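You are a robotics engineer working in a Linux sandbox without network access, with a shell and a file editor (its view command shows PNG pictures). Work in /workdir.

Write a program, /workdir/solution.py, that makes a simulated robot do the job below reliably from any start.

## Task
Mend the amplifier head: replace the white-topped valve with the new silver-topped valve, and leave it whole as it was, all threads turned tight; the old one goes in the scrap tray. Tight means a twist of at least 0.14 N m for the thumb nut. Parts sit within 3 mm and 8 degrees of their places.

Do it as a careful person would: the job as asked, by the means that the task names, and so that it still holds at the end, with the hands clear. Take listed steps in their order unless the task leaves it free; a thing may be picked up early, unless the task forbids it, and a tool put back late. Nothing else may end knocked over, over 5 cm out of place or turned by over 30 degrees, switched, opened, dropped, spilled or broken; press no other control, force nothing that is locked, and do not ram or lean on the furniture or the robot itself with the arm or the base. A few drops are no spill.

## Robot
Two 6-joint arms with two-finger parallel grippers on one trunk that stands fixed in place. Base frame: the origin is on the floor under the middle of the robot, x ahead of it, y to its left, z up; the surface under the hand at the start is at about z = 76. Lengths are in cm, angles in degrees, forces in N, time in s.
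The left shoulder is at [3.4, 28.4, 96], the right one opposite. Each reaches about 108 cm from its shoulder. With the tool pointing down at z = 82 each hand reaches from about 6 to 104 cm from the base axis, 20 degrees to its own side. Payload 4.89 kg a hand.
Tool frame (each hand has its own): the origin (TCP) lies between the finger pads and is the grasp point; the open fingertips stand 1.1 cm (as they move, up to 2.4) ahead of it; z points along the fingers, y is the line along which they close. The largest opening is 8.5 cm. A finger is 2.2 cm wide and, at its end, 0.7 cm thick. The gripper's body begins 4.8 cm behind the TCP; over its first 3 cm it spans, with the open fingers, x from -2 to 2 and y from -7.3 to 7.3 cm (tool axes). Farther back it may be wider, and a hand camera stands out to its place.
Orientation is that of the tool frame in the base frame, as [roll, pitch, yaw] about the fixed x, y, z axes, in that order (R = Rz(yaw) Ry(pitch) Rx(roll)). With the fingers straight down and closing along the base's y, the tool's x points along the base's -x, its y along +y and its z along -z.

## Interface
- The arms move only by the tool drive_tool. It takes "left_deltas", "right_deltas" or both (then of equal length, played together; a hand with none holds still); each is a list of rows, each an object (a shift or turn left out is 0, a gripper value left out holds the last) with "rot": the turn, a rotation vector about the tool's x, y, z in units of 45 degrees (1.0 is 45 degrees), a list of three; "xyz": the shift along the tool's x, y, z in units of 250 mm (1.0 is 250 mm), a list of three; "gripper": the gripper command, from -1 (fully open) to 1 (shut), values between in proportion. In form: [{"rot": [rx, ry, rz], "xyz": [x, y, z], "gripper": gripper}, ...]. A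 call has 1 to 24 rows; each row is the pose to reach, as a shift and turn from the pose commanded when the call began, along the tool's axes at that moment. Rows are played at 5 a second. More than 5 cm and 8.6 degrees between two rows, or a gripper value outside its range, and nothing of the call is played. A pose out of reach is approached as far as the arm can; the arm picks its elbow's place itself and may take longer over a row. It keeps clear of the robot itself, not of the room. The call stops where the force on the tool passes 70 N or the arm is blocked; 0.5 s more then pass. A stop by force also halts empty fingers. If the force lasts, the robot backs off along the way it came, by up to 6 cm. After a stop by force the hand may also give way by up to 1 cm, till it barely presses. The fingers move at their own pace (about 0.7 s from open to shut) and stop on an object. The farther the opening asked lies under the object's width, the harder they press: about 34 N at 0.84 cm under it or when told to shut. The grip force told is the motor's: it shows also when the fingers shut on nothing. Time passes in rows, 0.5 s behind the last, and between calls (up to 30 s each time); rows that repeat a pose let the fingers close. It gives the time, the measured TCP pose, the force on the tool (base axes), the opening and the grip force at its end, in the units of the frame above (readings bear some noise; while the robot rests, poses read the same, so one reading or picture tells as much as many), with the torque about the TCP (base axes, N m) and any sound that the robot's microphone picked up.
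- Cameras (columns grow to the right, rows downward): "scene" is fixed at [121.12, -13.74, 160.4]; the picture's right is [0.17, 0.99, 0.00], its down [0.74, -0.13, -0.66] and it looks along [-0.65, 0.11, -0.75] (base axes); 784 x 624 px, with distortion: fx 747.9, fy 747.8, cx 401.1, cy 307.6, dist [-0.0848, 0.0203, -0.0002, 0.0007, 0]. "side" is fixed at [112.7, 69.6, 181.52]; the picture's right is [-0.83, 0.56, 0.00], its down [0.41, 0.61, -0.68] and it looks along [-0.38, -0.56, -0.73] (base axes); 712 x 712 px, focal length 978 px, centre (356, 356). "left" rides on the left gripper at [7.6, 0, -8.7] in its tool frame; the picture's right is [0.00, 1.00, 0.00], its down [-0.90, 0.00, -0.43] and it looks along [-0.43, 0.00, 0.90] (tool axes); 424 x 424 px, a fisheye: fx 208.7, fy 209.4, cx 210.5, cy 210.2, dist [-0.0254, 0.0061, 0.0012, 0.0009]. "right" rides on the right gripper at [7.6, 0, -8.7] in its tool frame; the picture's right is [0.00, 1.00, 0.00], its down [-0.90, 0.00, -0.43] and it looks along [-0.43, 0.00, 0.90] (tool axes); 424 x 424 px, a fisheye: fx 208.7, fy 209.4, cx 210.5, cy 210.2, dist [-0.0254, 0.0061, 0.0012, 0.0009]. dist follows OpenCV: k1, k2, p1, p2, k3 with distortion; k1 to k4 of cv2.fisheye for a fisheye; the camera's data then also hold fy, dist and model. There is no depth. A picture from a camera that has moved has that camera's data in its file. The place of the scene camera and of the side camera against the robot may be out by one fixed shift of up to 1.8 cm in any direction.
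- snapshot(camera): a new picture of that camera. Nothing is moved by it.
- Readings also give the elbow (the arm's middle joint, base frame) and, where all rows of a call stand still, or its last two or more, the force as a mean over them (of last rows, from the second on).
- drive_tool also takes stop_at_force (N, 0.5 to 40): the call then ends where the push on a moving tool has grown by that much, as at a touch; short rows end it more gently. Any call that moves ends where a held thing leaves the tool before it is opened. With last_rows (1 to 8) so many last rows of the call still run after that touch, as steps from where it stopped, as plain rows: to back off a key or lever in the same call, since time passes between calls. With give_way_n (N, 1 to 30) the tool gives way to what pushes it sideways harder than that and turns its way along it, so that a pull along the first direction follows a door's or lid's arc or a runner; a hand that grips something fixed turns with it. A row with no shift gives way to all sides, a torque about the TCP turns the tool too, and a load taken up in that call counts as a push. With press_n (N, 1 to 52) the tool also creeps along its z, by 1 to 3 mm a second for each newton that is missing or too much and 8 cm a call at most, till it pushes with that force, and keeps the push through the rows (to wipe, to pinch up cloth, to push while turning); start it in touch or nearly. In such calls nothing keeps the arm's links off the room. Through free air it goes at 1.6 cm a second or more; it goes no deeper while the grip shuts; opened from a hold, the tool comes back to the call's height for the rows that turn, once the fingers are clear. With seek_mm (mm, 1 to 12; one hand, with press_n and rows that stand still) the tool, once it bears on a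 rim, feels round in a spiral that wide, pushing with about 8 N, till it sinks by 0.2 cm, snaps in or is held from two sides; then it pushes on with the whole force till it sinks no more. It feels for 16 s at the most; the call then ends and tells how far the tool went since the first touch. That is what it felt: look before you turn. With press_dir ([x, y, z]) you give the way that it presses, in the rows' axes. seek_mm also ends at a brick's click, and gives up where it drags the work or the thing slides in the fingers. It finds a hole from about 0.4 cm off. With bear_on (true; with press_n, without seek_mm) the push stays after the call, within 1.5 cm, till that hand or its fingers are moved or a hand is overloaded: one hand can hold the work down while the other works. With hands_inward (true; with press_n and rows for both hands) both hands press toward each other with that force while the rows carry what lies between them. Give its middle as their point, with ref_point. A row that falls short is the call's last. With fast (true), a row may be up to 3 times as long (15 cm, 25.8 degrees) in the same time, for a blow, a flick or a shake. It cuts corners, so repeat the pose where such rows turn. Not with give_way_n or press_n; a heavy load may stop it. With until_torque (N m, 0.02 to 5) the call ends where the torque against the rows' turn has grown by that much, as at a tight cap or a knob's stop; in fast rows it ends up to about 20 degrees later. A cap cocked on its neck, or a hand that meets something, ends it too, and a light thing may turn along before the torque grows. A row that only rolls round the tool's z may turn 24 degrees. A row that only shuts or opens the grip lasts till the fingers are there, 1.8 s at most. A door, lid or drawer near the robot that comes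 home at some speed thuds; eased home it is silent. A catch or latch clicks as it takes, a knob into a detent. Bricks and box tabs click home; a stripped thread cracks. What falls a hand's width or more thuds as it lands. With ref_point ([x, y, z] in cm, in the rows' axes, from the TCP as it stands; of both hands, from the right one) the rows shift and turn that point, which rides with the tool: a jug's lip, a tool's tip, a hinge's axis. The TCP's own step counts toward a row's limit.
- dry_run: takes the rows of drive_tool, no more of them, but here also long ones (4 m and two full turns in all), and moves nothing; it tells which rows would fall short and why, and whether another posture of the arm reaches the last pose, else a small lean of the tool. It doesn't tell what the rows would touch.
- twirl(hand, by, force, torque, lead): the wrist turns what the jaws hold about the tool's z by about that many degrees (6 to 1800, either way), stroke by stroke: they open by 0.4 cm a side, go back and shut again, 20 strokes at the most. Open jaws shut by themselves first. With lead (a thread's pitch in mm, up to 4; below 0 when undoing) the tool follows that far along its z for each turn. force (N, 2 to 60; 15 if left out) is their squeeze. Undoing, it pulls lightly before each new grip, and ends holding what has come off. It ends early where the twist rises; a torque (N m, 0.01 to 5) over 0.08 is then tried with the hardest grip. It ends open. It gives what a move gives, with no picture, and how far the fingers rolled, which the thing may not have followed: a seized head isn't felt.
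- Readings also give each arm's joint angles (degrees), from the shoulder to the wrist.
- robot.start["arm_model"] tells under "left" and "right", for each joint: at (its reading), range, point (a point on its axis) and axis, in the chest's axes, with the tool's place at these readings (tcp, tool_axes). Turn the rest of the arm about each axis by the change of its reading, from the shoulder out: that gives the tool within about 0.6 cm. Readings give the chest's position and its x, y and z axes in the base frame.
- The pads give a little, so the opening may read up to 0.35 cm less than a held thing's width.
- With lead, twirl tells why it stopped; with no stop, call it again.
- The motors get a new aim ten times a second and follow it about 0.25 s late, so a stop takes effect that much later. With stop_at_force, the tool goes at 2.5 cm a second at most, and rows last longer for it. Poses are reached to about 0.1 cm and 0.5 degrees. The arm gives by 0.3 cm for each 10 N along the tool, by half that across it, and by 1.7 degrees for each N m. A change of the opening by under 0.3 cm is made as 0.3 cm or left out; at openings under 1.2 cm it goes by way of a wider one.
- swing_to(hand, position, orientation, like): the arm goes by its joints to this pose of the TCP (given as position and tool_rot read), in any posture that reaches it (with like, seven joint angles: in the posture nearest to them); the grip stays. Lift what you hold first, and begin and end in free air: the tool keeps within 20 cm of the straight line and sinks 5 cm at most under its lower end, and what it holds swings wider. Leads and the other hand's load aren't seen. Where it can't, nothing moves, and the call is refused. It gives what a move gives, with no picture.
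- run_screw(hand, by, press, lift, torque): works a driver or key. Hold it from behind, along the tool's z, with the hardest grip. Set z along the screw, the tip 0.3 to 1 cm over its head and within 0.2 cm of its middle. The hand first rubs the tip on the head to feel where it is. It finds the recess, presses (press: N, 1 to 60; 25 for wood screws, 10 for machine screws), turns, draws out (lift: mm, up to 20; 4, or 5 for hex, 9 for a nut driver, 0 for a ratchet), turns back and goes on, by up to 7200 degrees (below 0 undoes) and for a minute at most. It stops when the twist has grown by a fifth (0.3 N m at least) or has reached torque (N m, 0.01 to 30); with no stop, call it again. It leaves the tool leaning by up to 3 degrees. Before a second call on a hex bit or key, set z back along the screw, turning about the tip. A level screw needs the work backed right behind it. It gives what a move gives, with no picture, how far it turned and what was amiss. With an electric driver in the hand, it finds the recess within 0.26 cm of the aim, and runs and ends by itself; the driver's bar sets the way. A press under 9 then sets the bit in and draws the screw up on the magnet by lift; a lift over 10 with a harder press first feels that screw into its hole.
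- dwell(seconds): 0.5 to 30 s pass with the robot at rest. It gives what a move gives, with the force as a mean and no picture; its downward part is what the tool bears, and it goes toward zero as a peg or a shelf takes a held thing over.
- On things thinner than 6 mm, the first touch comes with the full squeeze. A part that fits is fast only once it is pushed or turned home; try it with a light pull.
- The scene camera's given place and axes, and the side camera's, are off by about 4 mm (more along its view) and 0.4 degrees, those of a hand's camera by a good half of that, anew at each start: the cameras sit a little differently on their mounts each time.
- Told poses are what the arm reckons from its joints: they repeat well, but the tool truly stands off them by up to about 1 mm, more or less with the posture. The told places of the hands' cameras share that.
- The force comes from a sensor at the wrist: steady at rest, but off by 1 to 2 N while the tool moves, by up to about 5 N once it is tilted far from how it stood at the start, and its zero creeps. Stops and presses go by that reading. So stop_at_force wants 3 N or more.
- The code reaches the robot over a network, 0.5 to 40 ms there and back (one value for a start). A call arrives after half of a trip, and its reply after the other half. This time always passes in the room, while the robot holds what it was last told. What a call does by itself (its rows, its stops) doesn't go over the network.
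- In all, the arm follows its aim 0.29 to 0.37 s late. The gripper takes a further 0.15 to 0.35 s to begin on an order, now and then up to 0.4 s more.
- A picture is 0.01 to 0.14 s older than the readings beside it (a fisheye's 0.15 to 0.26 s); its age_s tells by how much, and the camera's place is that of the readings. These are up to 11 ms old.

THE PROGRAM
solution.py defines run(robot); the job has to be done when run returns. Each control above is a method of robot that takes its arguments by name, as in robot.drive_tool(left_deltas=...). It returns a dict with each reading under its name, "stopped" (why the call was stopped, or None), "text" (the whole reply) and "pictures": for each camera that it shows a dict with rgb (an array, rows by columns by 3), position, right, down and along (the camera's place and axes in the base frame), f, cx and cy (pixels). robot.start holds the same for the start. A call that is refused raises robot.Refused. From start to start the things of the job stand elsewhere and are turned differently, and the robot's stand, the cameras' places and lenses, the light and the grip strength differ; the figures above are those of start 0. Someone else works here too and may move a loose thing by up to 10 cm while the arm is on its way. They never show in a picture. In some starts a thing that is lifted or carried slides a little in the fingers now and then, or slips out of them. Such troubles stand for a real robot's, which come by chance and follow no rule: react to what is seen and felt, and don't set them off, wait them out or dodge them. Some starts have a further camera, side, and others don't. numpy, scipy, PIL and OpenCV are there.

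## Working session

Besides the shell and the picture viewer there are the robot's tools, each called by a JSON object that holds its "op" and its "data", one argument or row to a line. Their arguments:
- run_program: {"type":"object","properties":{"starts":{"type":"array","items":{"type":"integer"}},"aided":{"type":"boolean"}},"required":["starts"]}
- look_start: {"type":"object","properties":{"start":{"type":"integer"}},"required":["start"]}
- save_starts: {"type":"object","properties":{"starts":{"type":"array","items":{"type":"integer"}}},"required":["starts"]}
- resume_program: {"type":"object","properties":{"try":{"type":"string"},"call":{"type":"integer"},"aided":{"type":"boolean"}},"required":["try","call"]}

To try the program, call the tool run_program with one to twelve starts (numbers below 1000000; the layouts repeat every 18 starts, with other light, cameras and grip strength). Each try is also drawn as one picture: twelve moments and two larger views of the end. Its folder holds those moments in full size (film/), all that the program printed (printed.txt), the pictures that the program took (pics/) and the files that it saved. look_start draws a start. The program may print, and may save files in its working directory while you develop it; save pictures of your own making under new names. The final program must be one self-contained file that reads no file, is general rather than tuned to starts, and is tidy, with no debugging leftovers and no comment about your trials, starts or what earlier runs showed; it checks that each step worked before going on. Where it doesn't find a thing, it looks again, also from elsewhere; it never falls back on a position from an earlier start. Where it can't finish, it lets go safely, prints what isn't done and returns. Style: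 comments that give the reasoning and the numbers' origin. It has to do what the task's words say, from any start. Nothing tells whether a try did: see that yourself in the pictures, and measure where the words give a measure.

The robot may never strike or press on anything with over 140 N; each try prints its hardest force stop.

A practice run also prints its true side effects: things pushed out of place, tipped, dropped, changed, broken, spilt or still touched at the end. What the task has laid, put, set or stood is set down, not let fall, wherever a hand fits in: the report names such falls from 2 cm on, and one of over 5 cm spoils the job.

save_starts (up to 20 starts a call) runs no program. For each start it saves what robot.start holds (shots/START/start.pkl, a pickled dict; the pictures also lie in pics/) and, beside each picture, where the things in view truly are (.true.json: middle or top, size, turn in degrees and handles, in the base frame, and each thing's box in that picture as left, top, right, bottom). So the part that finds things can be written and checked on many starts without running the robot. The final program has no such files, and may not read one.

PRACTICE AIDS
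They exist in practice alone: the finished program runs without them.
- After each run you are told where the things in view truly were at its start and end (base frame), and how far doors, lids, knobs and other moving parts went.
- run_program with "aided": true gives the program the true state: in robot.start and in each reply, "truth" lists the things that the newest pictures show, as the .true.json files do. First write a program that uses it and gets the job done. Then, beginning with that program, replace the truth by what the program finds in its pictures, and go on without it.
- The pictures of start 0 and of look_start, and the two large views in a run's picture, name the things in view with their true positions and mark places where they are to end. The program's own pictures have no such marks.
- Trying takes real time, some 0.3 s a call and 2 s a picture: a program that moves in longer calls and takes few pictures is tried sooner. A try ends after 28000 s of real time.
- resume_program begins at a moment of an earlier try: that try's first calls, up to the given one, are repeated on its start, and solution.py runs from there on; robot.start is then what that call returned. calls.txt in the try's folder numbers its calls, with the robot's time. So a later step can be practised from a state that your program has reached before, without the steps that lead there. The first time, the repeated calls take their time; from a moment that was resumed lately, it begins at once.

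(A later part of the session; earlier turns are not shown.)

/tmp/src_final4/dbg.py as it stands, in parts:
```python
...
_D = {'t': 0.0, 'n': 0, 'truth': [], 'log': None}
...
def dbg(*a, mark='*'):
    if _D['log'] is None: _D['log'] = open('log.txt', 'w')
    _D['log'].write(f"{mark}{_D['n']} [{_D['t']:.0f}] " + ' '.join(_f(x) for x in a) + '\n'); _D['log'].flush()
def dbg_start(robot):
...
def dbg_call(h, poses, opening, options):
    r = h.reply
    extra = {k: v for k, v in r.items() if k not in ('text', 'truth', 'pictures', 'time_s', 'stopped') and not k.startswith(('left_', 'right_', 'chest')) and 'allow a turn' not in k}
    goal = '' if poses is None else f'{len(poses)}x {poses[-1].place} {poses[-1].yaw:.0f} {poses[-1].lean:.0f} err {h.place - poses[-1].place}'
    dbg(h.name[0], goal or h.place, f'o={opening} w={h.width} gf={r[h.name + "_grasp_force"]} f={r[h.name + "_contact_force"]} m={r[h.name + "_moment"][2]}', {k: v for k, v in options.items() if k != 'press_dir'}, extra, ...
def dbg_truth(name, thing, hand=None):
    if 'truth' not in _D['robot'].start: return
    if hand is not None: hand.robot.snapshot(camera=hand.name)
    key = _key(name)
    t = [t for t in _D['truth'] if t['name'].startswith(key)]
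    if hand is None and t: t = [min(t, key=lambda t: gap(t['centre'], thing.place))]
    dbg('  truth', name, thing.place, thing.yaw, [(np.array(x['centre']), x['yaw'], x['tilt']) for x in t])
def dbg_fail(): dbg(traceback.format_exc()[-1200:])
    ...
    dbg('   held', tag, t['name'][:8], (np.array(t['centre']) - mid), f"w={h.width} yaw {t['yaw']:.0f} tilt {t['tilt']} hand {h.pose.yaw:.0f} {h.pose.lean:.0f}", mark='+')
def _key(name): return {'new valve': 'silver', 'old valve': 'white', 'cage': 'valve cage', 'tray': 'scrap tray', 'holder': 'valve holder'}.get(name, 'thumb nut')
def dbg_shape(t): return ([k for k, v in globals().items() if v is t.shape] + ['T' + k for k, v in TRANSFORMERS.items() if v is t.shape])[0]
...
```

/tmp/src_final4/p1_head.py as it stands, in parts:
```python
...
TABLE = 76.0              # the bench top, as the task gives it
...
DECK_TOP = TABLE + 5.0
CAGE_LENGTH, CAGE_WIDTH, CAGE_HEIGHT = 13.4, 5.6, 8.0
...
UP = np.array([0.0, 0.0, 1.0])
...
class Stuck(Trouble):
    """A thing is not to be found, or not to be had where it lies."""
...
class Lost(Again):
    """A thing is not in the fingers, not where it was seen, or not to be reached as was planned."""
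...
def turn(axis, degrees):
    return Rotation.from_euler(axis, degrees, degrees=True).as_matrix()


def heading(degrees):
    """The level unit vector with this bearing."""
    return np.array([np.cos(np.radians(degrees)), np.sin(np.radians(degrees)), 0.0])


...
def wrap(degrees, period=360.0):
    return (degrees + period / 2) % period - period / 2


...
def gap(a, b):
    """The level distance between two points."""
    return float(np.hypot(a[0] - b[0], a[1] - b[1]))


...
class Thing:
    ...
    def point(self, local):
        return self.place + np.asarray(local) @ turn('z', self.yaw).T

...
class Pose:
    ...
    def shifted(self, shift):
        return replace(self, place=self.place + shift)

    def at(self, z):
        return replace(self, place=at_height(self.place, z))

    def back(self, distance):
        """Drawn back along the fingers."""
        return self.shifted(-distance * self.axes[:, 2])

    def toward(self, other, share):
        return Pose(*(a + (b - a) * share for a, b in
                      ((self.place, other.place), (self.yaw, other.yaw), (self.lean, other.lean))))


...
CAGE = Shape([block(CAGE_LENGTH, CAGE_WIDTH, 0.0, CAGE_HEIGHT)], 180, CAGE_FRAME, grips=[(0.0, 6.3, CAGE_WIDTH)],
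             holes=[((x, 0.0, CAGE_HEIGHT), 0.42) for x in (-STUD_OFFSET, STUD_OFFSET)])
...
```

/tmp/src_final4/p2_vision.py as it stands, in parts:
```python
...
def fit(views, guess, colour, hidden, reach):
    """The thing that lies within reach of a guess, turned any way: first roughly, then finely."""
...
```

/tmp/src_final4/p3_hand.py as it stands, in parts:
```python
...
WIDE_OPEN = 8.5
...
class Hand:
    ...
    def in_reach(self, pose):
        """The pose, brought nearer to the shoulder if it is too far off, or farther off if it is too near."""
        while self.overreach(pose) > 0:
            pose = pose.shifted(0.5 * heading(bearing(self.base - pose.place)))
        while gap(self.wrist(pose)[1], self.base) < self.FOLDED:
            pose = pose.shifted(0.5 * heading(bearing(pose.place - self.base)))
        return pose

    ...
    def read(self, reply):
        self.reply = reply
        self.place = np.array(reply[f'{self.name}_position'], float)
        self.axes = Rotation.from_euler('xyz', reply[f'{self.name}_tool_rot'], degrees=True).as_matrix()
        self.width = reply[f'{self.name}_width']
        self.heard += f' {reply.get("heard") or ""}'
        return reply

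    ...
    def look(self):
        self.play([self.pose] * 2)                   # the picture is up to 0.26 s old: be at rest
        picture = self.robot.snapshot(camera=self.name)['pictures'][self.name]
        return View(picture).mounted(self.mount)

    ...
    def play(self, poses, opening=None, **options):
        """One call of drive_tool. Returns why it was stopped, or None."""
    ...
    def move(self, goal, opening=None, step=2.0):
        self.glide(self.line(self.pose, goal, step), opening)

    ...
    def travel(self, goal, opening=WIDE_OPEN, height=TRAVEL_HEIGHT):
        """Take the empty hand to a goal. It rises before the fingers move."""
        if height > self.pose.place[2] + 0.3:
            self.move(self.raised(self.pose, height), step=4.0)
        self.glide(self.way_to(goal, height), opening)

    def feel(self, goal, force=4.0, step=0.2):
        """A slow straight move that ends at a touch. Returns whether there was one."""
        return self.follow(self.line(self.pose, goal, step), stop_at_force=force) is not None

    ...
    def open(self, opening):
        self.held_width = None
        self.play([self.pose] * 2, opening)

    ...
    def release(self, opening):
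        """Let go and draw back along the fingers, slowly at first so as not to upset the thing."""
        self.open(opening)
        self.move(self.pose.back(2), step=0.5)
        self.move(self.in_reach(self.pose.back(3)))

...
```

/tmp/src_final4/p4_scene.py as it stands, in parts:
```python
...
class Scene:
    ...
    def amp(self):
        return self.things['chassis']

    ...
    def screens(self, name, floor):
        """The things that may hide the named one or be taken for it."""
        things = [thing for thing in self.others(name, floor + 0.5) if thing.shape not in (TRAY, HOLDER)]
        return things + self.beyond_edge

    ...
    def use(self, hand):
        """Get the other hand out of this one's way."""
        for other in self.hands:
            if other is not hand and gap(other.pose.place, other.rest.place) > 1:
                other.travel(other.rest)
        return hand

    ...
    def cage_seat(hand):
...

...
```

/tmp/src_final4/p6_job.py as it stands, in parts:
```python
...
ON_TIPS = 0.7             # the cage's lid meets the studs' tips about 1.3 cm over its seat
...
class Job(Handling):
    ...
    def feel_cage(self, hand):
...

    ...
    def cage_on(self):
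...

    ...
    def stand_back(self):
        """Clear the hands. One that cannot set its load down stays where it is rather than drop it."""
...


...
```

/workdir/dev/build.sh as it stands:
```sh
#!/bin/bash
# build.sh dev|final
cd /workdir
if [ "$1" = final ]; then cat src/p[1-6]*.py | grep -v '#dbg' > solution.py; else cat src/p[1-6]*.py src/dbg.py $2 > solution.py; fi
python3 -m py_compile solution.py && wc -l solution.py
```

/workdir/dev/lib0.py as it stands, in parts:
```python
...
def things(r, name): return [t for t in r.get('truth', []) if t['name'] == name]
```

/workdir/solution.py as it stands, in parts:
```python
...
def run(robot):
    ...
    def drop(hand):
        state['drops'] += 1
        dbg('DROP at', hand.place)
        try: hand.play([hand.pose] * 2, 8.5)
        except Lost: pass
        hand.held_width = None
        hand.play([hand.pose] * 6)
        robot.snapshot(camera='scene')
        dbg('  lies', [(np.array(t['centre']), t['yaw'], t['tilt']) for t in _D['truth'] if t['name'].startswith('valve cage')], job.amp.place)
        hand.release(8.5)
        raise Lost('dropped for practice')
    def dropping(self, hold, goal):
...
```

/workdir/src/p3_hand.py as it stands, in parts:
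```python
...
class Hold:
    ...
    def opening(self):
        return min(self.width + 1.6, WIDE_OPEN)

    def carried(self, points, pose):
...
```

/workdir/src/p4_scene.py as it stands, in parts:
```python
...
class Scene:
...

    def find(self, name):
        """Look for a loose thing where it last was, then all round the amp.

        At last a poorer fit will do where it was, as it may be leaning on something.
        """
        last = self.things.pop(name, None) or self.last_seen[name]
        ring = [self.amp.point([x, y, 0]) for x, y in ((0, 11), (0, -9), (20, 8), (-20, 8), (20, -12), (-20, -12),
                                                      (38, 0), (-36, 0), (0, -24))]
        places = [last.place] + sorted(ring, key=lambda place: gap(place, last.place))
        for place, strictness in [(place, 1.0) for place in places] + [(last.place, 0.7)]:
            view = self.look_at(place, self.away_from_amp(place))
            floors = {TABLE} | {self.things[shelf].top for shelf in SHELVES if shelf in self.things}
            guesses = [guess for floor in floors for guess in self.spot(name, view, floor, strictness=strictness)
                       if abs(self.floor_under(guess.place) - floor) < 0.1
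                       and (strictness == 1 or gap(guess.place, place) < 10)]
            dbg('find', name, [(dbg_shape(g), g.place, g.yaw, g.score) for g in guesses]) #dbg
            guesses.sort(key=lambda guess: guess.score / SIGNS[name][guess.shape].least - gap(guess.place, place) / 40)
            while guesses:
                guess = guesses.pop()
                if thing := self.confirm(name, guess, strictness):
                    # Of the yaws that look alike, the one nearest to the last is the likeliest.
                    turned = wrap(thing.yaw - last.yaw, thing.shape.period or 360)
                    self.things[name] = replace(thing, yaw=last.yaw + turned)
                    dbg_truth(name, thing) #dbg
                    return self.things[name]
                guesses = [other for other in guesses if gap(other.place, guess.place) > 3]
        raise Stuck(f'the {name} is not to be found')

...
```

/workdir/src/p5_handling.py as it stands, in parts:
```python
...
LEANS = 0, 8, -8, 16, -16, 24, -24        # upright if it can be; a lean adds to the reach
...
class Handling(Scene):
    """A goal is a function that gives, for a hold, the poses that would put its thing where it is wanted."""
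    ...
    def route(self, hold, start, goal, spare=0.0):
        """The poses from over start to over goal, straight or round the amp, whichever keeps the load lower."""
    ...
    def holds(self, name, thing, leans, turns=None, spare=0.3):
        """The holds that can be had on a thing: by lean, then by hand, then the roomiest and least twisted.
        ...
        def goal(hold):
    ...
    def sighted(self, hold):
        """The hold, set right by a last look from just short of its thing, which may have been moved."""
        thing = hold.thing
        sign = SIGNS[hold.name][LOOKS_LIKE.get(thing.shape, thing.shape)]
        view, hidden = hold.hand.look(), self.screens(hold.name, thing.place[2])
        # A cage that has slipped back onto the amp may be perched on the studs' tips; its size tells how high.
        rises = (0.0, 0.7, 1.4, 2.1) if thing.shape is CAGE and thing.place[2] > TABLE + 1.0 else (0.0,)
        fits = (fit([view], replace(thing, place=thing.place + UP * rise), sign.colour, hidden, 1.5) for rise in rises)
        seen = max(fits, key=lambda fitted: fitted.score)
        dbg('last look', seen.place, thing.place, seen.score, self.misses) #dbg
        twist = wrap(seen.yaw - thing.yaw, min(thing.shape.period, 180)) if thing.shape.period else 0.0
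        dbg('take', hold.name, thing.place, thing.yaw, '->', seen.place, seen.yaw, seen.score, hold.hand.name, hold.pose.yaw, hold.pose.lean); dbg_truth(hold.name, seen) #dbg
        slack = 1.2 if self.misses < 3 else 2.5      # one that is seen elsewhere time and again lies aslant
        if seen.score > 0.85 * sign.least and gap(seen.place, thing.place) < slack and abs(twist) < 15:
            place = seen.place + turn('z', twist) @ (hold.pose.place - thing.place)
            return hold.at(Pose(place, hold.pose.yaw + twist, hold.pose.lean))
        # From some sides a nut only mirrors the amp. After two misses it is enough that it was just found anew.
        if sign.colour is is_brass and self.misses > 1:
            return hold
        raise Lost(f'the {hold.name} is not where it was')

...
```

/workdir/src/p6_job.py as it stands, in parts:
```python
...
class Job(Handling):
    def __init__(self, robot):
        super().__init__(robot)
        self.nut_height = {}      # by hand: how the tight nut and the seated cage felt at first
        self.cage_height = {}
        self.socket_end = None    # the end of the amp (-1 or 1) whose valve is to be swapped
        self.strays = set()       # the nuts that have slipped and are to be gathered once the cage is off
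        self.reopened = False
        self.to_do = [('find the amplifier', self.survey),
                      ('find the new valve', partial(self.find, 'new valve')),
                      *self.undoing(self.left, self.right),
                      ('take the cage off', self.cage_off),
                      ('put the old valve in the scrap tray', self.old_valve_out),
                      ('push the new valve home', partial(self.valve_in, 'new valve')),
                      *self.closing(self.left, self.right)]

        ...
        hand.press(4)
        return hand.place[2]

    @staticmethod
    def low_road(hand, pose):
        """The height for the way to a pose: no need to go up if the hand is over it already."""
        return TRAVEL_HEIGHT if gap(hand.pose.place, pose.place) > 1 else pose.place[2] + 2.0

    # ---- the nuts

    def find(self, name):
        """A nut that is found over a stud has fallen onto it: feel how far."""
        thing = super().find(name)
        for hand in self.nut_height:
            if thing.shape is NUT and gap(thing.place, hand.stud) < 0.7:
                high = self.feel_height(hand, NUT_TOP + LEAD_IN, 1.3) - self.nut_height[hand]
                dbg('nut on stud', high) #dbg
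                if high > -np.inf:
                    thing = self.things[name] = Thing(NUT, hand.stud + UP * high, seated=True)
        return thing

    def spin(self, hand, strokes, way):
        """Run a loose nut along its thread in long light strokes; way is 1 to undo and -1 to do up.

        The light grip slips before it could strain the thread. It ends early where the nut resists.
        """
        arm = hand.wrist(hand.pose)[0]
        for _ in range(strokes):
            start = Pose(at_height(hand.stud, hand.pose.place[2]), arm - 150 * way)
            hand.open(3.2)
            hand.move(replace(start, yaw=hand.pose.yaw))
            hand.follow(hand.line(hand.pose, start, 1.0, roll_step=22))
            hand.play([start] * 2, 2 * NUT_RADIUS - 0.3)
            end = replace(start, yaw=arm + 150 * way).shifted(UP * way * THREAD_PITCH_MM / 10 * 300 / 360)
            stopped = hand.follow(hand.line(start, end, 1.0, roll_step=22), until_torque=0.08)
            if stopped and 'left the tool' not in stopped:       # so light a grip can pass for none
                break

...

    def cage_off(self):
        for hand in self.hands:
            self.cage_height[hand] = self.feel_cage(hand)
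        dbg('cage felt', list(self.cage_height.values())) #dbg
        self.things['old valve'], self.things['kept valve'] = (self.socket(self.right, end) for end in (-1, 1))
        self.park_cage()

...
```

View /tmp/d.png

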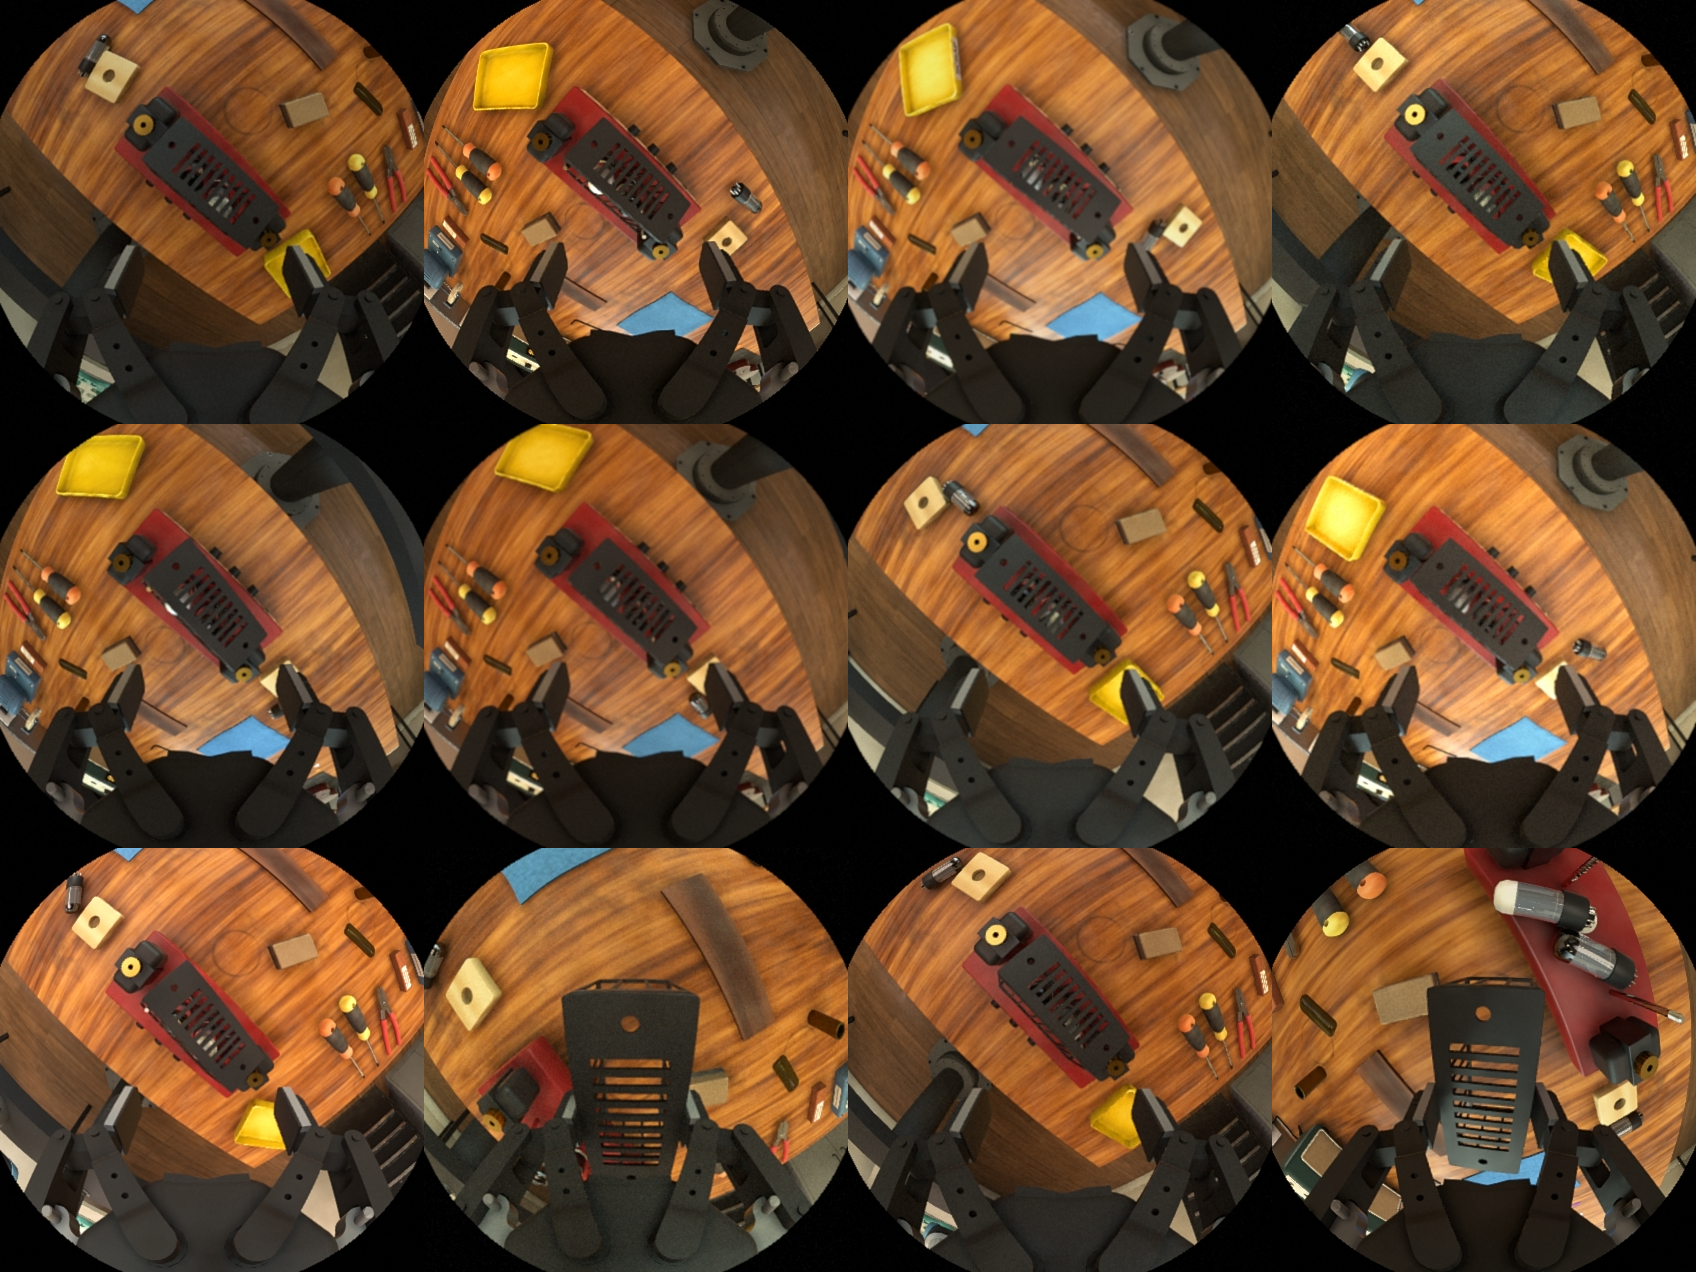

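```bash
cd /workdir; python3 - <<'E'
import glob,re
def sub(pat, old, new):
    f=glob.glob(f'src/{pat}*.py')[0]; s=open(f).read(); assert s.count(old)==1,(old,s.count(old)); open(f,'w').write(s.replace(old,new))
sub('p5','''        view, hidden = hold.hand.look(), self.screens(hold.name, thing.place[2])
        # A cage that has slipped back onto the amp may be perched on the studs' tips; its size tells how high.
        rises = (0.0, 0.7, 1.4, 2.1) if thing.shape is CAGE and thing.place[2] > TABLE + 1.0 else (0.0,)
        fits = (fit([view], replace(thing, place=thing.place + UP * rise), sign.colour, hidden, 1.5) for rise in rises)
        seen = max(fits, key=lambda fitted: fitted.score)
        dbg('last look', seen.place, thing.place, seen.score, self.misses) #dbg
''','''        seen = fit([hold.hand.look()], thing, sign.colour, self.screens(hold.name, thing.place[2]), 1.5)
''')
sub('p3','''        return min(self.width + 1.6, WIDE_OPEN)
''','''        perched = self.thing.shape is CAGE and self.thing.place[2] > DECK_TOP + 0.3      # then it may tilt either way
        return WIDE_OPEN if perched else min(self.width + 1.6, WIDE_OPEN)
''')
sub('p6','''    # ---- the nuts

    def find(self, name):
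        """A nut that is found over a stud has fallen onto it: feel how far."""
        thing = super().find(name)
''','''    def find(self, name):
        """A cage or a nut that is found over the studs has fallen onto them: feel how far."""
        thing = super().find(name)
        if thing.shape is CAGE and gap(thing.place, self.amp.place) < 3.5:       # farther off, it is beside the valves
            thing = self.things[name] = self.square_cage(thing)
''')
sub('p6','''    def spin(self, hand, strokes, way):
''','''    # ---- the nuts

    def spin(self, hand, strokes, way):
''')
sub('p6','''    def cage_off(self):
''','''    def square_cage(self, lid):
        """Stand the cage upright where it has slipped back over the valves. Returns it as it then rests.

        It may lean on them, and a grip where its lid is would then lever them out. So the open fingers
        go round the lid and bring it over the seat before they close in.
        """
        seat = self.cage_seat(self.right)
        along, aside, _ = (lid.place - seat.place) @ turn('z', seat.yaw)
        hold = next(self.holds('cage', seat, LEANS), None)
        if hold is None:
            raise Stuck('the cage lies where the fingers do not fit')
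        hand = self.use(hold.hand)
        entry = hold.pose.shifted(0.75 * aside * heading(seat.yaw + 90))     # the fingertips end a quarter way down it
        hand.travel(hand.in_reach(entry.back(6)))
        hand.feel(entry, force=6.0, step=0.4)
        dbg('square: entry', along, aside, hand.place - entry.place) #dbg
        hand.feel(hold.pose.at(hand.pose.place[2]), force=6.0)
        hand.open(CAGE_WIDTH + 0.3)
        dbg('square: closed', hand.place - hold.pose.place, hand.width, hand.reply[f'{hand.name}_grasp_force'], hand.reply[f'{hand.name}_contact_force']) #dbg
        hand.release(WIDE_OPEN)
        high = np.clip(self.feel_cage(hand) - self.cage_height[hand], 0.0, 2 * ON_TIPS)
        dbg('square: high', high); dbg_truth('cage', seat, hand) #dbg
        return Thing(CAGE, seat.point([along, 0, high]), lid.yaw - wrap(lid.yaw - seat.yaw, 180), seated=True)

    def cage_off(self):
''')
E
cat > dev/w7.py <<'E'

def run(robot):
    dbg_start(robot)
    job = Job(robot)
    rng = np.random.default_rng(int(robot.start['pictures']['left']['rgb'].sum()) + 1)
    state = {'drops': 0, 'limit': 3, 'until': 680}
    carry = Handling.carry
    def drop(self, hold, top, low):
        hand = hold.hand
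        share = rng.uniform(0.3, 1.15)
        p = low.toward(top, min(share, 1.0))
        wide = 1.5 if share > 1 else 0.95
        p = replace(p.shifted(np.r_[rng.choice([-1, 1]) * wide * rng.uniform(0, 1) ** 0.5, rng.uniform(-0.3, 0.3), 0]), yaw=p.yaw + rng.uniform(-2, 2))
        hand.move(p)
        self.last_seen['cage'] = hold.at(hand.pose).thing
        state['drops'] += 1
        dbg('DROP at', hand.place)
        try: hand.play([hand.pose] * 2, 8.5)
        except Lost: pass
        hand.held_width = None
        hand.play([hand.pose] * 6)
        robot.snapshot(camera='scene')
        dbg('  lies', [(np.array(t['centre']), t['yaw'], t['tilt']) for t in _D['truth'] if t['name'].startswith('valve cage')], job.amp.place)
        hand.release(8.5)
        raise Lost('dropped for practice')
    def dropping(self, hold, goal):
        hand = hold.hand
        if hold.name != 'cage' or state['drops'] >= state['limit'] or _D['t'] > state['until']: return carry(self, hold, goal)
        if gap(hold.thing.place, self.amp.place) < 2.5 and hold.thing.shape is CAGE:
            self.things.pop('cage', None)
            way = self.route(hold, hand.pose, goal)
            rise = way[0].place[2] - hand.pose.place[2]
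            hand.move(hand.pose.toward(way[0], 1.5 / max(rise, 1.5)), step=0.4)
            drop(self, hold, way[0], hand.pose)
        carry(self, hold, goal)
        if gap(goal.place, self.amp.place) < 2.5: drop(self, hold, hand.pose, goal.shifted(UP * 1.5))
    Handling.carry = dropping
    try:
        for words, step in job.to_do[:5]:
            if words != 'find the new valve': dbg('STEP', words); step()
        print('parked', state, 'cage at', job.things['cage'].place)
        job.socket_end = -1; job.things['new valve'] = job.things.pop('old valve')
        state.update(limit=state['drops'] + 1, until=800)
        dbg('STEP on'); job.cage_on()
        print('on', state)
    except Exception as e:
        dbg_fail(); print('FAIL', repr(e), state)
    job.stand_back()
E
dev/build.sh dev dev/w7.py; grep -n "def find" -A14 src/p6*.py; cat src/p[1-6]*.py | grep -v '#dbg' | awk 'length>120'
```

```text
1906 solution.py
52:    def find(self, name):
53-        """A cage or a nut that is found over the studs has fallen onto them: feel how far."""
54-        thing = super().find(name)
55-        if thing.shape is CAGE and gap(thing.place, self.amp.place) < 3.5:       # farther off, it is beside the valves
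56-            thing = self.things[name] = self.square_cage(thing)
57-        for hand in self.nut_height:
58-            if thing.shape is NUT and gap(thing.place, hand.stud) < 0.7:
59-                high = self.feel_height(hand, NUT_TOP + LEAD_IN, 1.3) - self.nut_height[hand]
60-                dbg('nut on stud', high) #dbg
61-                if high > -np.inf:
62-                    thing = self.things[name] = Thing(NUT, hand.stud + UP * high, seated=True)
63-        return thing
64-
65-    # ---- the nuts
66-
--
270:    def find_socket_end(self):
271-        """The end of the amp with the white top, or with the empty socket if a knock has thrown that valve out."""
272-        hand = self.nearer_hand(self.amp.place)
273-        for yaw in (0, 30, -30):
274-            view = self.look_at(self.amp.place, yaw, TRAVEL_HEIGHT)
275-            white = {end: whiteness(view, self.socket(hand, end)) for end in (-1, 1)}
276-            dbg('white', white) #dbg
277-            if max(white.values()) > max(WHITE, 2 * min(white.values())):
278-                return max(white, key=white.get)
279-        for end in (-1, 1):
280-            if not self.feel_valve(hand, self.socket(hand, end)):
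281-                return end
282-        raise Trouble('neither valve shows a white top')
283-
284-    def old_valve_out(self):
```

{"op": "run_program", "data": {
  "starts": [0,1,2,3,4,6,10,11,12,13,14,17],
  "aided": true
}}

```text
start 0: the program ran to its end; ended at 1607 s after 546 calls; force stops 0; side effects: none; picture: runs/087_start0/film.png
truly, at the start (base frame, cm): valve cage middle [73.5, 0.0, 85.0], turned -90.0 degrees; silver-topped valve middle [73.5, 2.2, 84.2], turned -90.0 degrees; silver-topped valve middle [75.7, 27.7, 77.5], turned -65.0 degrees; thumb nut middle [73.5, 5.4, 89.5], turned -90.0 degrees; thumb nut middle [73.5, -5.4, 89.5], turned -90.0 degrees; white-topped valve middle [73.5, -2.2, 84.2], turned -90.0 degrees; scrap top [73.6, -27.0, 76.4], turned -98.0 degrees; scrap tray middle [73.6, -27.0, 77.4], turned -98.0 degrees; valve holder middle [74.7, 22.4, 77.0], turned -80.0 degrees; amp head middle [72.8, 0.0, 83.1], turned -90.0 degrees; cross screwdriver middle [90.0, -26.0, 77.5], turned -82.0 degrees
truly, at the end (base frame, cm): valve cage middle [77.4, -0.6, 87.7], turned -90.0 degrees; silver-topped valve middle [73.5, 2.2, 84.2], turned -90.0 degrees; silver-topped valve middle [75.7, 27.7, 77.5], turned -65.0 degrees; thumb nut middle [74.7, 10.1, 86.7], turned -23.0 degrees; thumb nut middle [74.8, -10.2, 85.7], turned -157.0 degrees; white-topped valve middle [73.5, -2.2, 84.2], turned -90.0 degrees; scrap top [73.6, -27.0, 76.4], turned -98.0 degrees
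FAIL Stuck('the cage could not be put in its place') {'drops': 1, 'limit': 3, 'until': 680}

start 1: the program ran to its end; ended at 961 s after 426 calls; force stops 0; side effects: none; picture: runs/087_start1/film.png
truly, at the start (base frame, cm): valve cage middle [83.5, 5.0, 85.0], turned -90.0 degrees; silver-topped valve middle [83.5, 7.2, 84.2], turned -90.0 degrees; silver-topped valve middle [70.3, 24.6, 77.6], turned -163.0 degrees; thumb nut middle [83.5, 10.4, 89.5], turned -90.0 degrees; thumb nut middle [83.5, -0.4, 89.5], turned -90.0 degrees; white-topped valve middle [83.5, 2.8, 84.2], turned -90.0 degrees; scrap top [83.7, -19.8, 76.4], turned -55.0 degrees
truly, at the end (base frame, cm): valve cage middle [82.2, 4.9, 85.9], turned -90.0 degrees; silver-topped valve middle [83.4, 7.2, 84.4], turned -86.0 degrees; silver-topped valve middle [70.3, 24.6, 77.6], turned -163.0 degrees; thumb nut middle [84.8, 15.0, 86.7], turned -23.0 degrees; thumb nut middle [84.9, -5.1, 85.7], turned -67.0 degrees; white-topped valve middle [83.4, 2.7, 84.4], turned -88.0 degrees; scrap top [83.7, -19.8, 76.4], turned -55.0 degrees
FAIL Stuck('the cage is not to be gripped') {'drops': 2, 'limit': 3, 'until': 680}

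start 2: the program ran to its end; ended at 854 s after 397 calls; force stops 0; side effects: none; picture: runs/087_start2/film.png
truly, at the start (base frame, cm): valve cage middle [78.5, -5.0, 85.0], turned -90.0 degrees; silver-topped valve middle [78.5, -2.8, 84.2], turned -90.0 degrees; silver-topped valve middle [73.7, 17.5, 77.5], turned -52.0 degrees; thumb nut middle [78.5, 0.4, 89.5], turned -90.0 degrees; thumb nut middle [78.5, -10.4, 89.5], turned -90.0 degrees; white-topped valve middle [78.5, -7.2, 84.2], turned -90.0 degrees; scrap top [79.1, -32.6, 76.4], turned -128.0 degrees; valve holder middle [67.4, 20.8, 77.0], turned -76.0 degrees; scrap tray middle [79.1, -32.6, 77.4], turned -128.0 degrees; cross screwdriver middle [95.0, -31.0, 77.5], turned -82.0 degrees
truly, at the end (base frame, cm): valve cage middle [78.5, -5.0, 85.0], turned -90.0 degrees; silver-topped valve middle [78.5, -2.8, 84.2], turned -90.0 degrees; silver-topped valve middle [73.7, 17.5, 77.5], turned -52.0 degrees; thumb nut middle [79.8, 5.1, 86.7], turned -23.0 degrees; thumb nut middle [79.7, -15.2, 85.7], turned -67.0 degrees; white-topped valve middle [78.5, -7.2, 84.2], turned -90.0 degrees; scrap top [79.1, -32.6, 76.4], turned -128.0 degrees
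parked {'drops': 3, 'limit': 3, 'until': 680} cage at [ 89.  -19.5  76. ]
on {'drops': 4, 'limit': 4, 'until': 800}

start 3: the program ran to its end; ended at 1629 s after 519 calls; force stops 0; side effects: none; picture: runs/087_start3/film.png
truly, at the start (base frame, cm): valve cage middle [68.5, -5.0, 85.0], turned -90.0 degrees; silver-topped valve middle [68.5, -2.8, 84.2], turned -90.0 degrees; silver-topped valve middle [69.5, 27.1, 77.6], turned 137.0 degrees; thumb nut middle [68.5, 0.4, 89.5], turned -90.0 degrees; thumb nut middle [68.5, -10.4, 89.5], turned -90.0 degrees; white-topped valve middle [68.5, -7.2, 84.2], turned -90.0 degrees; scrap top [71.0, -32.5, 76.4], turned -73.0 degrees; scrap tray middle [71.0, -32.5, 77.4], turned -73.0 degrees; valve holder middle [69.0, 18.5, 77.0], turned -90.0 degrees; cross screwdriver middle [85.0, -31.0, 77.5], turned -82.0 degrees; amp head middle [67.8, -5.0, 83.1], turned -90.0 degrees; flat screwdriver middle [90.5, -31.0, 77.5], turned -86.0 degrees
truly, at the end (base frame, cm): valve cage middle [71.3, -5.4, 87.6], turned -92.0 degrees; silver-topped valve middle [68.8, -2.9, 84.4], turned -75.0 degrees; silver-topped valve middle [69.5, 27.1, 77.6], turned 137.0 degrees; thumb nut middle [69.9, 5.1, 86.7], turned 8.0 degrees; thumb nut middle [69.8, -15.2, 85.7], turned -81.0 degrees; white-topped valve middle [68.5, -7.2, 84.2], turned -90.0 degrees; scrap top [71.0, -32.5, 76.4], turned -73.0 degrees; scrap tray middle [71.0, -32.5, 77.4], turned -73.0 degrees
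FAIL Stuck('the cage could not be put in its place') {'drops': 1, 'limit': 3, 'until': 680}

start 4: the program ran to its end; ended at 867 s after 390 calls; force stops 0; side effects: none; picture: runs/087_start4/film.png
truly, at the start (base frame, cm): valve cage middle [53.5, 0.0, 85.0], turned -90.0 degrees; silver-topped valve middle [53.5, 2.2, 84.2], turned -90.0 degrees; silver-topped valve middle [58.0, 30.4, 77.6], turned -127.0 degrees; thumb nut middle [53.5, 5.4, 89.5], turned -90.0 degrees; thumb nut middle [53.5, -5.4, 89.5], turned -90.0 degrees; white-topped valve middle [53.5, -2.2, 84.2], turned -90.0 degrees; scrap top [48.2, -28.1, 76.4], turned -63.0 degrees; valve holder middle [54.0, 23.5, 77.0], turned -90.0 degrees; amp head middle [52.8, 0.0, 83.1], turned -90.0 degrees; scrap tray middle [48.2, -28.1, 77.4], turned -63.0 degrees; cross screwdriver middle [70.0, -26.0, 77.5], turned -82.0 degrees; buffing cloth middle [75.3, 37.8, 76.3], its own corners [[64.6, 47.5, 76.3], [65.4, 27.8, 76.3], [85.3, 28.5, 76.3], [84.5, 48.2, 76.3]], 100% lying open
truly, at the end (base frame, cm): valve cage middle [53.5, 0.0, 85.0], turned -90.0 degrees; silver-topped valve middle [53.5, 2.2, 84.2], turned -90.0 degrees; silver-topped valve middle [58.0, 30.4, 77.6], turned -127.0 degrees; thumb nut middle [54.9, 10.2, 86.7], turned -23.0 degrees; thumb nut middle [54.8, -10.1, 85.7], turned -23.0 degrees; white-topped valve middle [53.5, -2.2, 84.2], turned -90.0 degrees; scrap top [48.2, -28.1, 76.4], turned -63.0 degrees; scrap tray middle [48.2, -28.1, 77.4], turned -63.0 degrees; valve holder middle [54.0, 23.5, 77.0], turned -90.0 degrees; guitar pick middle [68.1, 60.8, 76.1], turned 60.0 degrees; buffing cloth middle [75.3, 37.8, 76.3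], its own corners [[64.6, 47.5, 76.3], [65.4, 27.8, 76.3], [85.3, 28.5, 76.3], [84.5, 48.2, 76.3]], 100% lying open; cross screwdriver middle [70.0, -26.0, 77.5], turned -82.0 degrees
parked {'drops': 3, 'limit': 3, 'until': 680} cage at [69.5  6.  76. ]
on {'drops': 4, 'limit': 4, 'until': 800}

start 6: the program ran to its end; ended at 862 s after 384 calls; force stops 0; side effects: none; picture: runs/087_start6/film.png
truly, at the start (base frame, cm): valve cage middle [63.5, 0.0, 85.0], turned -90.0 degrees; silver-topped valve middle [63.5, 2.2, 84.2], turned -90.0 degrees; silver-topped valve middle [70.0, 29.0, 77.6], turned -145.0 degrees; thumb nut middle [63.5, 5.4, 89.5], turned -90.0 degrees; thumb nut middle [63.5, -5.4, 89.5], turned -90.0 degrees; white-topped valve middle [63.5, -2.2, 84.2], turned -90.0 degrees; scrap top [55.8, -26.4, 76.4], turned -74.0 degrees; valve holder middle [64.0, 23.5, 77.0], turned -90.0 degrees; scrap tray middle [55.8, -26.4, 77.4], turned -74.0 degrees; amp head middle [62.8, 0.0, 83.1], turned -90.0 degrees; cross screwdriver middle [80.0, -26.0, 77.5], turned -82.0 degrees; flat screwdriver middle [85.5, -26.0, 77.5], turned -86.0 degrees
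truly, at the end (base frame, cm): valve cage middle [63.3, -0.1, 86.1], turned -90.0 degrees; silver-topped valve middle [65.5, 2.4, 82.6], turned -25.0 degrees; silver-topped valve middle [70.0, 29.0, 77.6], turned -145.0 degrees; thumb nut middle [64.7, 10.3, 86.7], turned -113.0 degrees; thumb nut middle [64.7, -10.3, 85.7], turned -158.0 degrees; white-topped valve middle [64.7, -3.2, 83.9], turned -139.0 degrees; scrap top [55.8, -26.4, 76.4], turned -74.0 degrees; scrap tray middle [55.8, -26.4, 77.4], turned -74.0 degrees; valve holder middle [64.0, 23.5, 77.0], turned -90.0 degrees
FAIL Stuck('the cage is not to be gripped') {'drops': 1, 'limit': 3, 'until': 680}

start 10: the program ran to its end; ended at 948 s after 434 calls; force stops 0; side effects: none; picture: runs/087_start10/film.png
truly, at the start (base frame, cm): valve cage middle [78.5, 5.0, 85.0], turned -90.0 degrees; silver-topped valve middle [78.5, 7.2, 84.2], turned -90.0 degrees; silver-topped valve middle [80.9, 25.4, 77.5], turned -171.0 degrees; thumb nut middle [78.5, 10.4, 89.5], turned -90.0 degrees; thumb nut middle [78.5, -0.4, 89.5], turned -90.0 degrees; white-topped valve middle [78.5, 2.8, 84.2], turned -90.0 degrees; scrap top [75.5, -22.1, 76.4], turned -87.0 degrees; scrap tray middle [75.5, -22.1, 77.4], turned -87.0 degrees; amp head middle [77.8, 5.0, 83.1], turned -90.0 degrees
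truly, at the end (base frame, cm): valve cage middle [78.5, 4.9, 85.0], turned -90.0 degrees; silver-topped valve middle [78.5, 7.2, 84.2], turned -90.0 degrees; silver-topped valve middle [80.9, 25.4, 77.5], turned -171.0 degrees; thumb nut middle [79.8, 15.1, 86.7], turned 112.0 degrees; thumb nut middle [79.7, -5.2, 85.7], turned -82.0 degrees; white-topped valve middle [78.5, 2.8, 84.2], turned -90.0 degrees; scrap top [75.5, -22.1, 76.4], turned -87.0 degrees
parked {'drops': 3, 'limit': 3, 'until': 680} cage at [90.5 18.  76. ]
on {'drops': 4, 'limit': 4, 'until': 800}

start 11: the program ran to its end; ended at 876 s after 389 calls; force stops 0; side effects: none; picture: runs/087_start11/film.png
truly, at the start (base frame, cm): valve cage middle [83.5, -5.0, 85.0], turned -90.0 degrees; silver-topped valve middle [83.5, -2.8, 84.2], turned -90.0 degrees; silver-topped valve middle [75.3, 17.6, 77.5], turned -165.0 degrees; thumb nut middle [83.5, 0.4, 89.5], turned -90.0 degrees; thumb nut middle [83.5, -10.4, 89.5], turned -90.0 degrees; white-topped valve middle [83.5, -7.2, 84.2], turned -90.0 degrees; scrap top [88.7, -31.6, 76.4], turned -81.0 degrees; amp head middle [82.8, -5.0, 83.1], turned -90.0 degrees
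truly, at the end (base frame, cm): valve cage middle [83.5, -4.9, 85.0], turned -90.0 degrees; silver-topped valve middle [83.5, -2.8, 84.2], turned -90.0 degrees; silver-topped valve middle [75.3, 17.6, 77.5], turned -165.0 degrees; thumb nut middle [84.8, 5.2, 86.7], turned -22.0 degrees; thumb nut middle [84.9, -15.2, 85.7], turned -68.0 degrees; white-topped valve middle [83.5, -7.2, 84.2], turned -90.0 degrees; scrap top [88.7, -31.6, 76.4], turned -81.0 degrees
parked {'drops': 3, 'limit': 3, 'until': 680} cage at [96.5  7.5 76. ]
on {'drops': 4, 'limit': 4, 'until': 800}

start 12: the program ran to its end; ended at 2281 s after 957 calls; force stops 0; side effects: none; picture: runs/087_start12/film.png
truly, at the start (base frame, cm): valve cage middle [68.5, 10.0, 85.0], turned -90.0 degrees; silver-topped valve middle [68.5, 12.2, 84.2], turned -90.0 degrees; silver-topped valve middle [70.5, 42.0, 77.6], turned 136.0 degrees; thumb nut middle [68.5, 15.4, 89.5], turned -90.0 degrees; thumb nut middle [68.5, 4.6, 89.5], turned -90.0 degrees; white-topped valve middle [68.5, 7.8, 84.2], turned -90.0 degrees; scrap top [62.7, -17.8, 76.4], turned -62.0 degrees; scrap tray middle [62.7, -17.8, 77.4], turned -62.0 degrees; amp head middle [67.8, 10.0, 83.1], turned -90.0 degrees; cross screwdriver middle [85.0, -16.0, 77.5], turned -82.0 degrees; valve holder middle [69.0, 33.5, 77.0], turned -90.0 degrees
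truly, at the end (base frame, cm): valve cage middle [79.9, -3.0, 80.0], turned -120.0 degrees; silver-topped valve middle [68.5, 12.2, 84.3], turned -136.0 degrees; silver-topped valve middle [70.5, 42.0, 77.6], turned 136.0 degrees; thumb nut middle [69.8, 20.2, 86.7], turned 69.0 degrees; thumb nut middle [69.8, -0.2, 85.7], turned -77.0 degrees; white-topped valve middle [78.5, 11.2, 77.5], turned -83.0 degrees; scrap top [62.7, -17.8, 76.4], turned -62.0 degrees; valve holder middle [69.0, 33.5, 77.0], turned -90.0 degrees
truly, parts that move: polisher switch turns from -24 (shut) to 24 (open) degrees: -24 at the start, -24 to -24 on the way, -24 at the end; polishing wheel turns from 0 (shut) to 360 (open) degrees: 0 at the start, 0 to 0 on the way, 0 at the end
parked {'drops': 2, 'limit': 3, 'until': 680} cage at [80. -3. 76.]
FAIL Stuck('the new valve could not be put in its place') {'drops': 2, 'limit': 3, 'until': 800}

start 13: the program ran to its end; ended at 899 s after 396 calls; force stops 0; side effects: none; picture: runs/087_start13/film.png
truly, at the start (base frame, cm): valve cage middle [68.5, 5.0, 85.0], turned -90.0 degrees; silver-topped valve middle [68.5, 7.2, 84.2], turned -90.0 degrees; silver-topped valve middle [64.1, 37.6, 77.6], turned 127.0 degrees; thumb nut middle [68.5, 10.4, 89.5], turned -90.0 degrees; thumb nut middle [68.5, -0.4, 89.5], turned -90.0 degrees; white-topped valve middle [68.5, 2.8, 84.2], turned -90.0 degrees; scrap top [64.7, -19.4, 76.4], turned -60.0 degrees; valve holder middle [68.5, 28.4, 77.0], turned -85.0 degrees; scrap tray middle [64.7, -19.4, 77.4], turned -60.0 degrees; amp head middle [67.8, 5.0, 83.1], turned -90.0 degrees
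truly, at the end (base frame, cm): valve cage middle [68.5, 5.0, 85.0], turned -90.0 degrees; silver-topped valve middle [68.5, 7.2, 84.2], turned -103.0 degrees; silver-topped valve middle [64.1, 37.6, 77.6], turned 127.0 degrees; thumb nut middle [69.8, 15.1, 86.7], turned -37.0 degrees; thumb nut middle [69.8, -5.1, 85.7], turned -157.0 degrees; white-topped valve middle [68.5, 2.8, 84.2], turned -101.0 degrees; scrap top [64.7, -19.4, 76.4], turned -60.0 degrees; valve holder middle [68.5, 28.4, 77.0], turned -85.0 degrees; scrap tray middle [64.7, -19.4, 77.4], turned -60.0 degrees
parked {'drops': 1, 'limit': 3, 'until': 680} cage at [83. 12. 76.]
on {'drops': 1, 'limit': 2, 'until': 800}

start 14: the program ran to its end; ended at 988 s after 413 calls; force stops 0; side effects: none; picture: runs/087_start14/film.png
truly, at the start (base frame, cm): valve cage middle [83.5, 0.0, 85.0], turned -90.0 degrees; silver-topped valve middle [83.5, 2.2, 84.2], turned -90.0 degrees; silver-topped valve middle [85.0, 30.1, 77.6], turned 66.0 degrees; thumb nut middle [83.5, 5.4, 89.5], turned -90.0 degrees; thumb nut middle [83.5, -5.4, 89.5], turned -90.0 degrees; white-topped valve middle [83.5, -2.2, 84.2], turned -90.0 degrees; scrap top [79.6, -27.9, 76.4], turned -80.0 degrees
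truly, at the end (base frame, cm): valve cage middle [83.5, 0.0, 85.0], turned -90.0 degrees; silver-topped valve middle [83.5, 2.2, 84.2], turned -90.0 degrees; silver-topped valve middle [85.0, 30.1, 77.6], turned 66.0 degrees; thumb nut middle [84.8, 10.1, 86.7], turned -37.0 degrees; thumb nut middle [84.7, -10.1, 85.7], turned -68.0 degrees; white-topped valve middle [83.5, -2.2, 84.2], turned -90.0 degrees; scrap top [79.6, -27.9, 76.4], turned -80.0 degrees
parked {'drops': 3, 'limit': 3, 'until': 680} cage at [96.5 12.  76. ]
on {'drops': 4, 'limit': 4, 'until': 800}

start 17: the program ran to its end; ended at 850 s after 397 calls; force stops 0; side effects: none; picture: runs/087_start17/film.png
truly, at the start (base frame, cm): valve cage middle [63.5, -5.0, 85.0], turned -90.0 degrees; silver-topped valve middle [63.5, -2.8, 84.2], turned -90.0 degrees; silver-topped valve middle [63.2, 25.4, 77.6], turned -51.0 degrees; thumb nut middle [63.5, 0.4, 89.5], turned -90.0 degrees; thumb nut middle [63.5, -10.4, 89.5], turned -90.0 degrees; white-topped valve middle [63.5, -7.2, 84.2], turned -90.0 degrees; scrap top [66.3, -33.7, 76.4], turned -77.0 degrees; valve holder middle [64.0, 18.5, 77.0], turned -90.0 degrees; scrap tray middle [66.3, -33.7, 77.4], turned -77.0 degrees; amp head middle [62.8, -5.0, 83.1], turned -90.0 degrees
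truly, at the end (base frame, cm): valve cage middle [63.5, -5.1, 85.0], turned -90.0 degrees; silver-topped valve middle [63.5, -2.8, 84.2], turned -90.0 degrees; silver-topped valve middle [63.2, 25.4, 77.6], turned -51.0 degrees; thumb nut middle [64.9, 5.1, 86.7], turned 22.0 degrees; thumb nut middle [64.8, -15.1, 85.7], turned -82.0 degrees; white-topped valve middle [63.5, -7.2, 84.2], turned -90.0 degrees; scrap top [66.3, -33.7, 76.4], turned -77.0 degrees; scrap tray middle [66.3, -33.7, 77.4], turned -77.0 degrees
parked {'drops': 3, 'limit': 3, 'until': 680} cage at [78.5  3.  76. ]
on {'drops': 4, 'limit': 4, 'until': 800}
```

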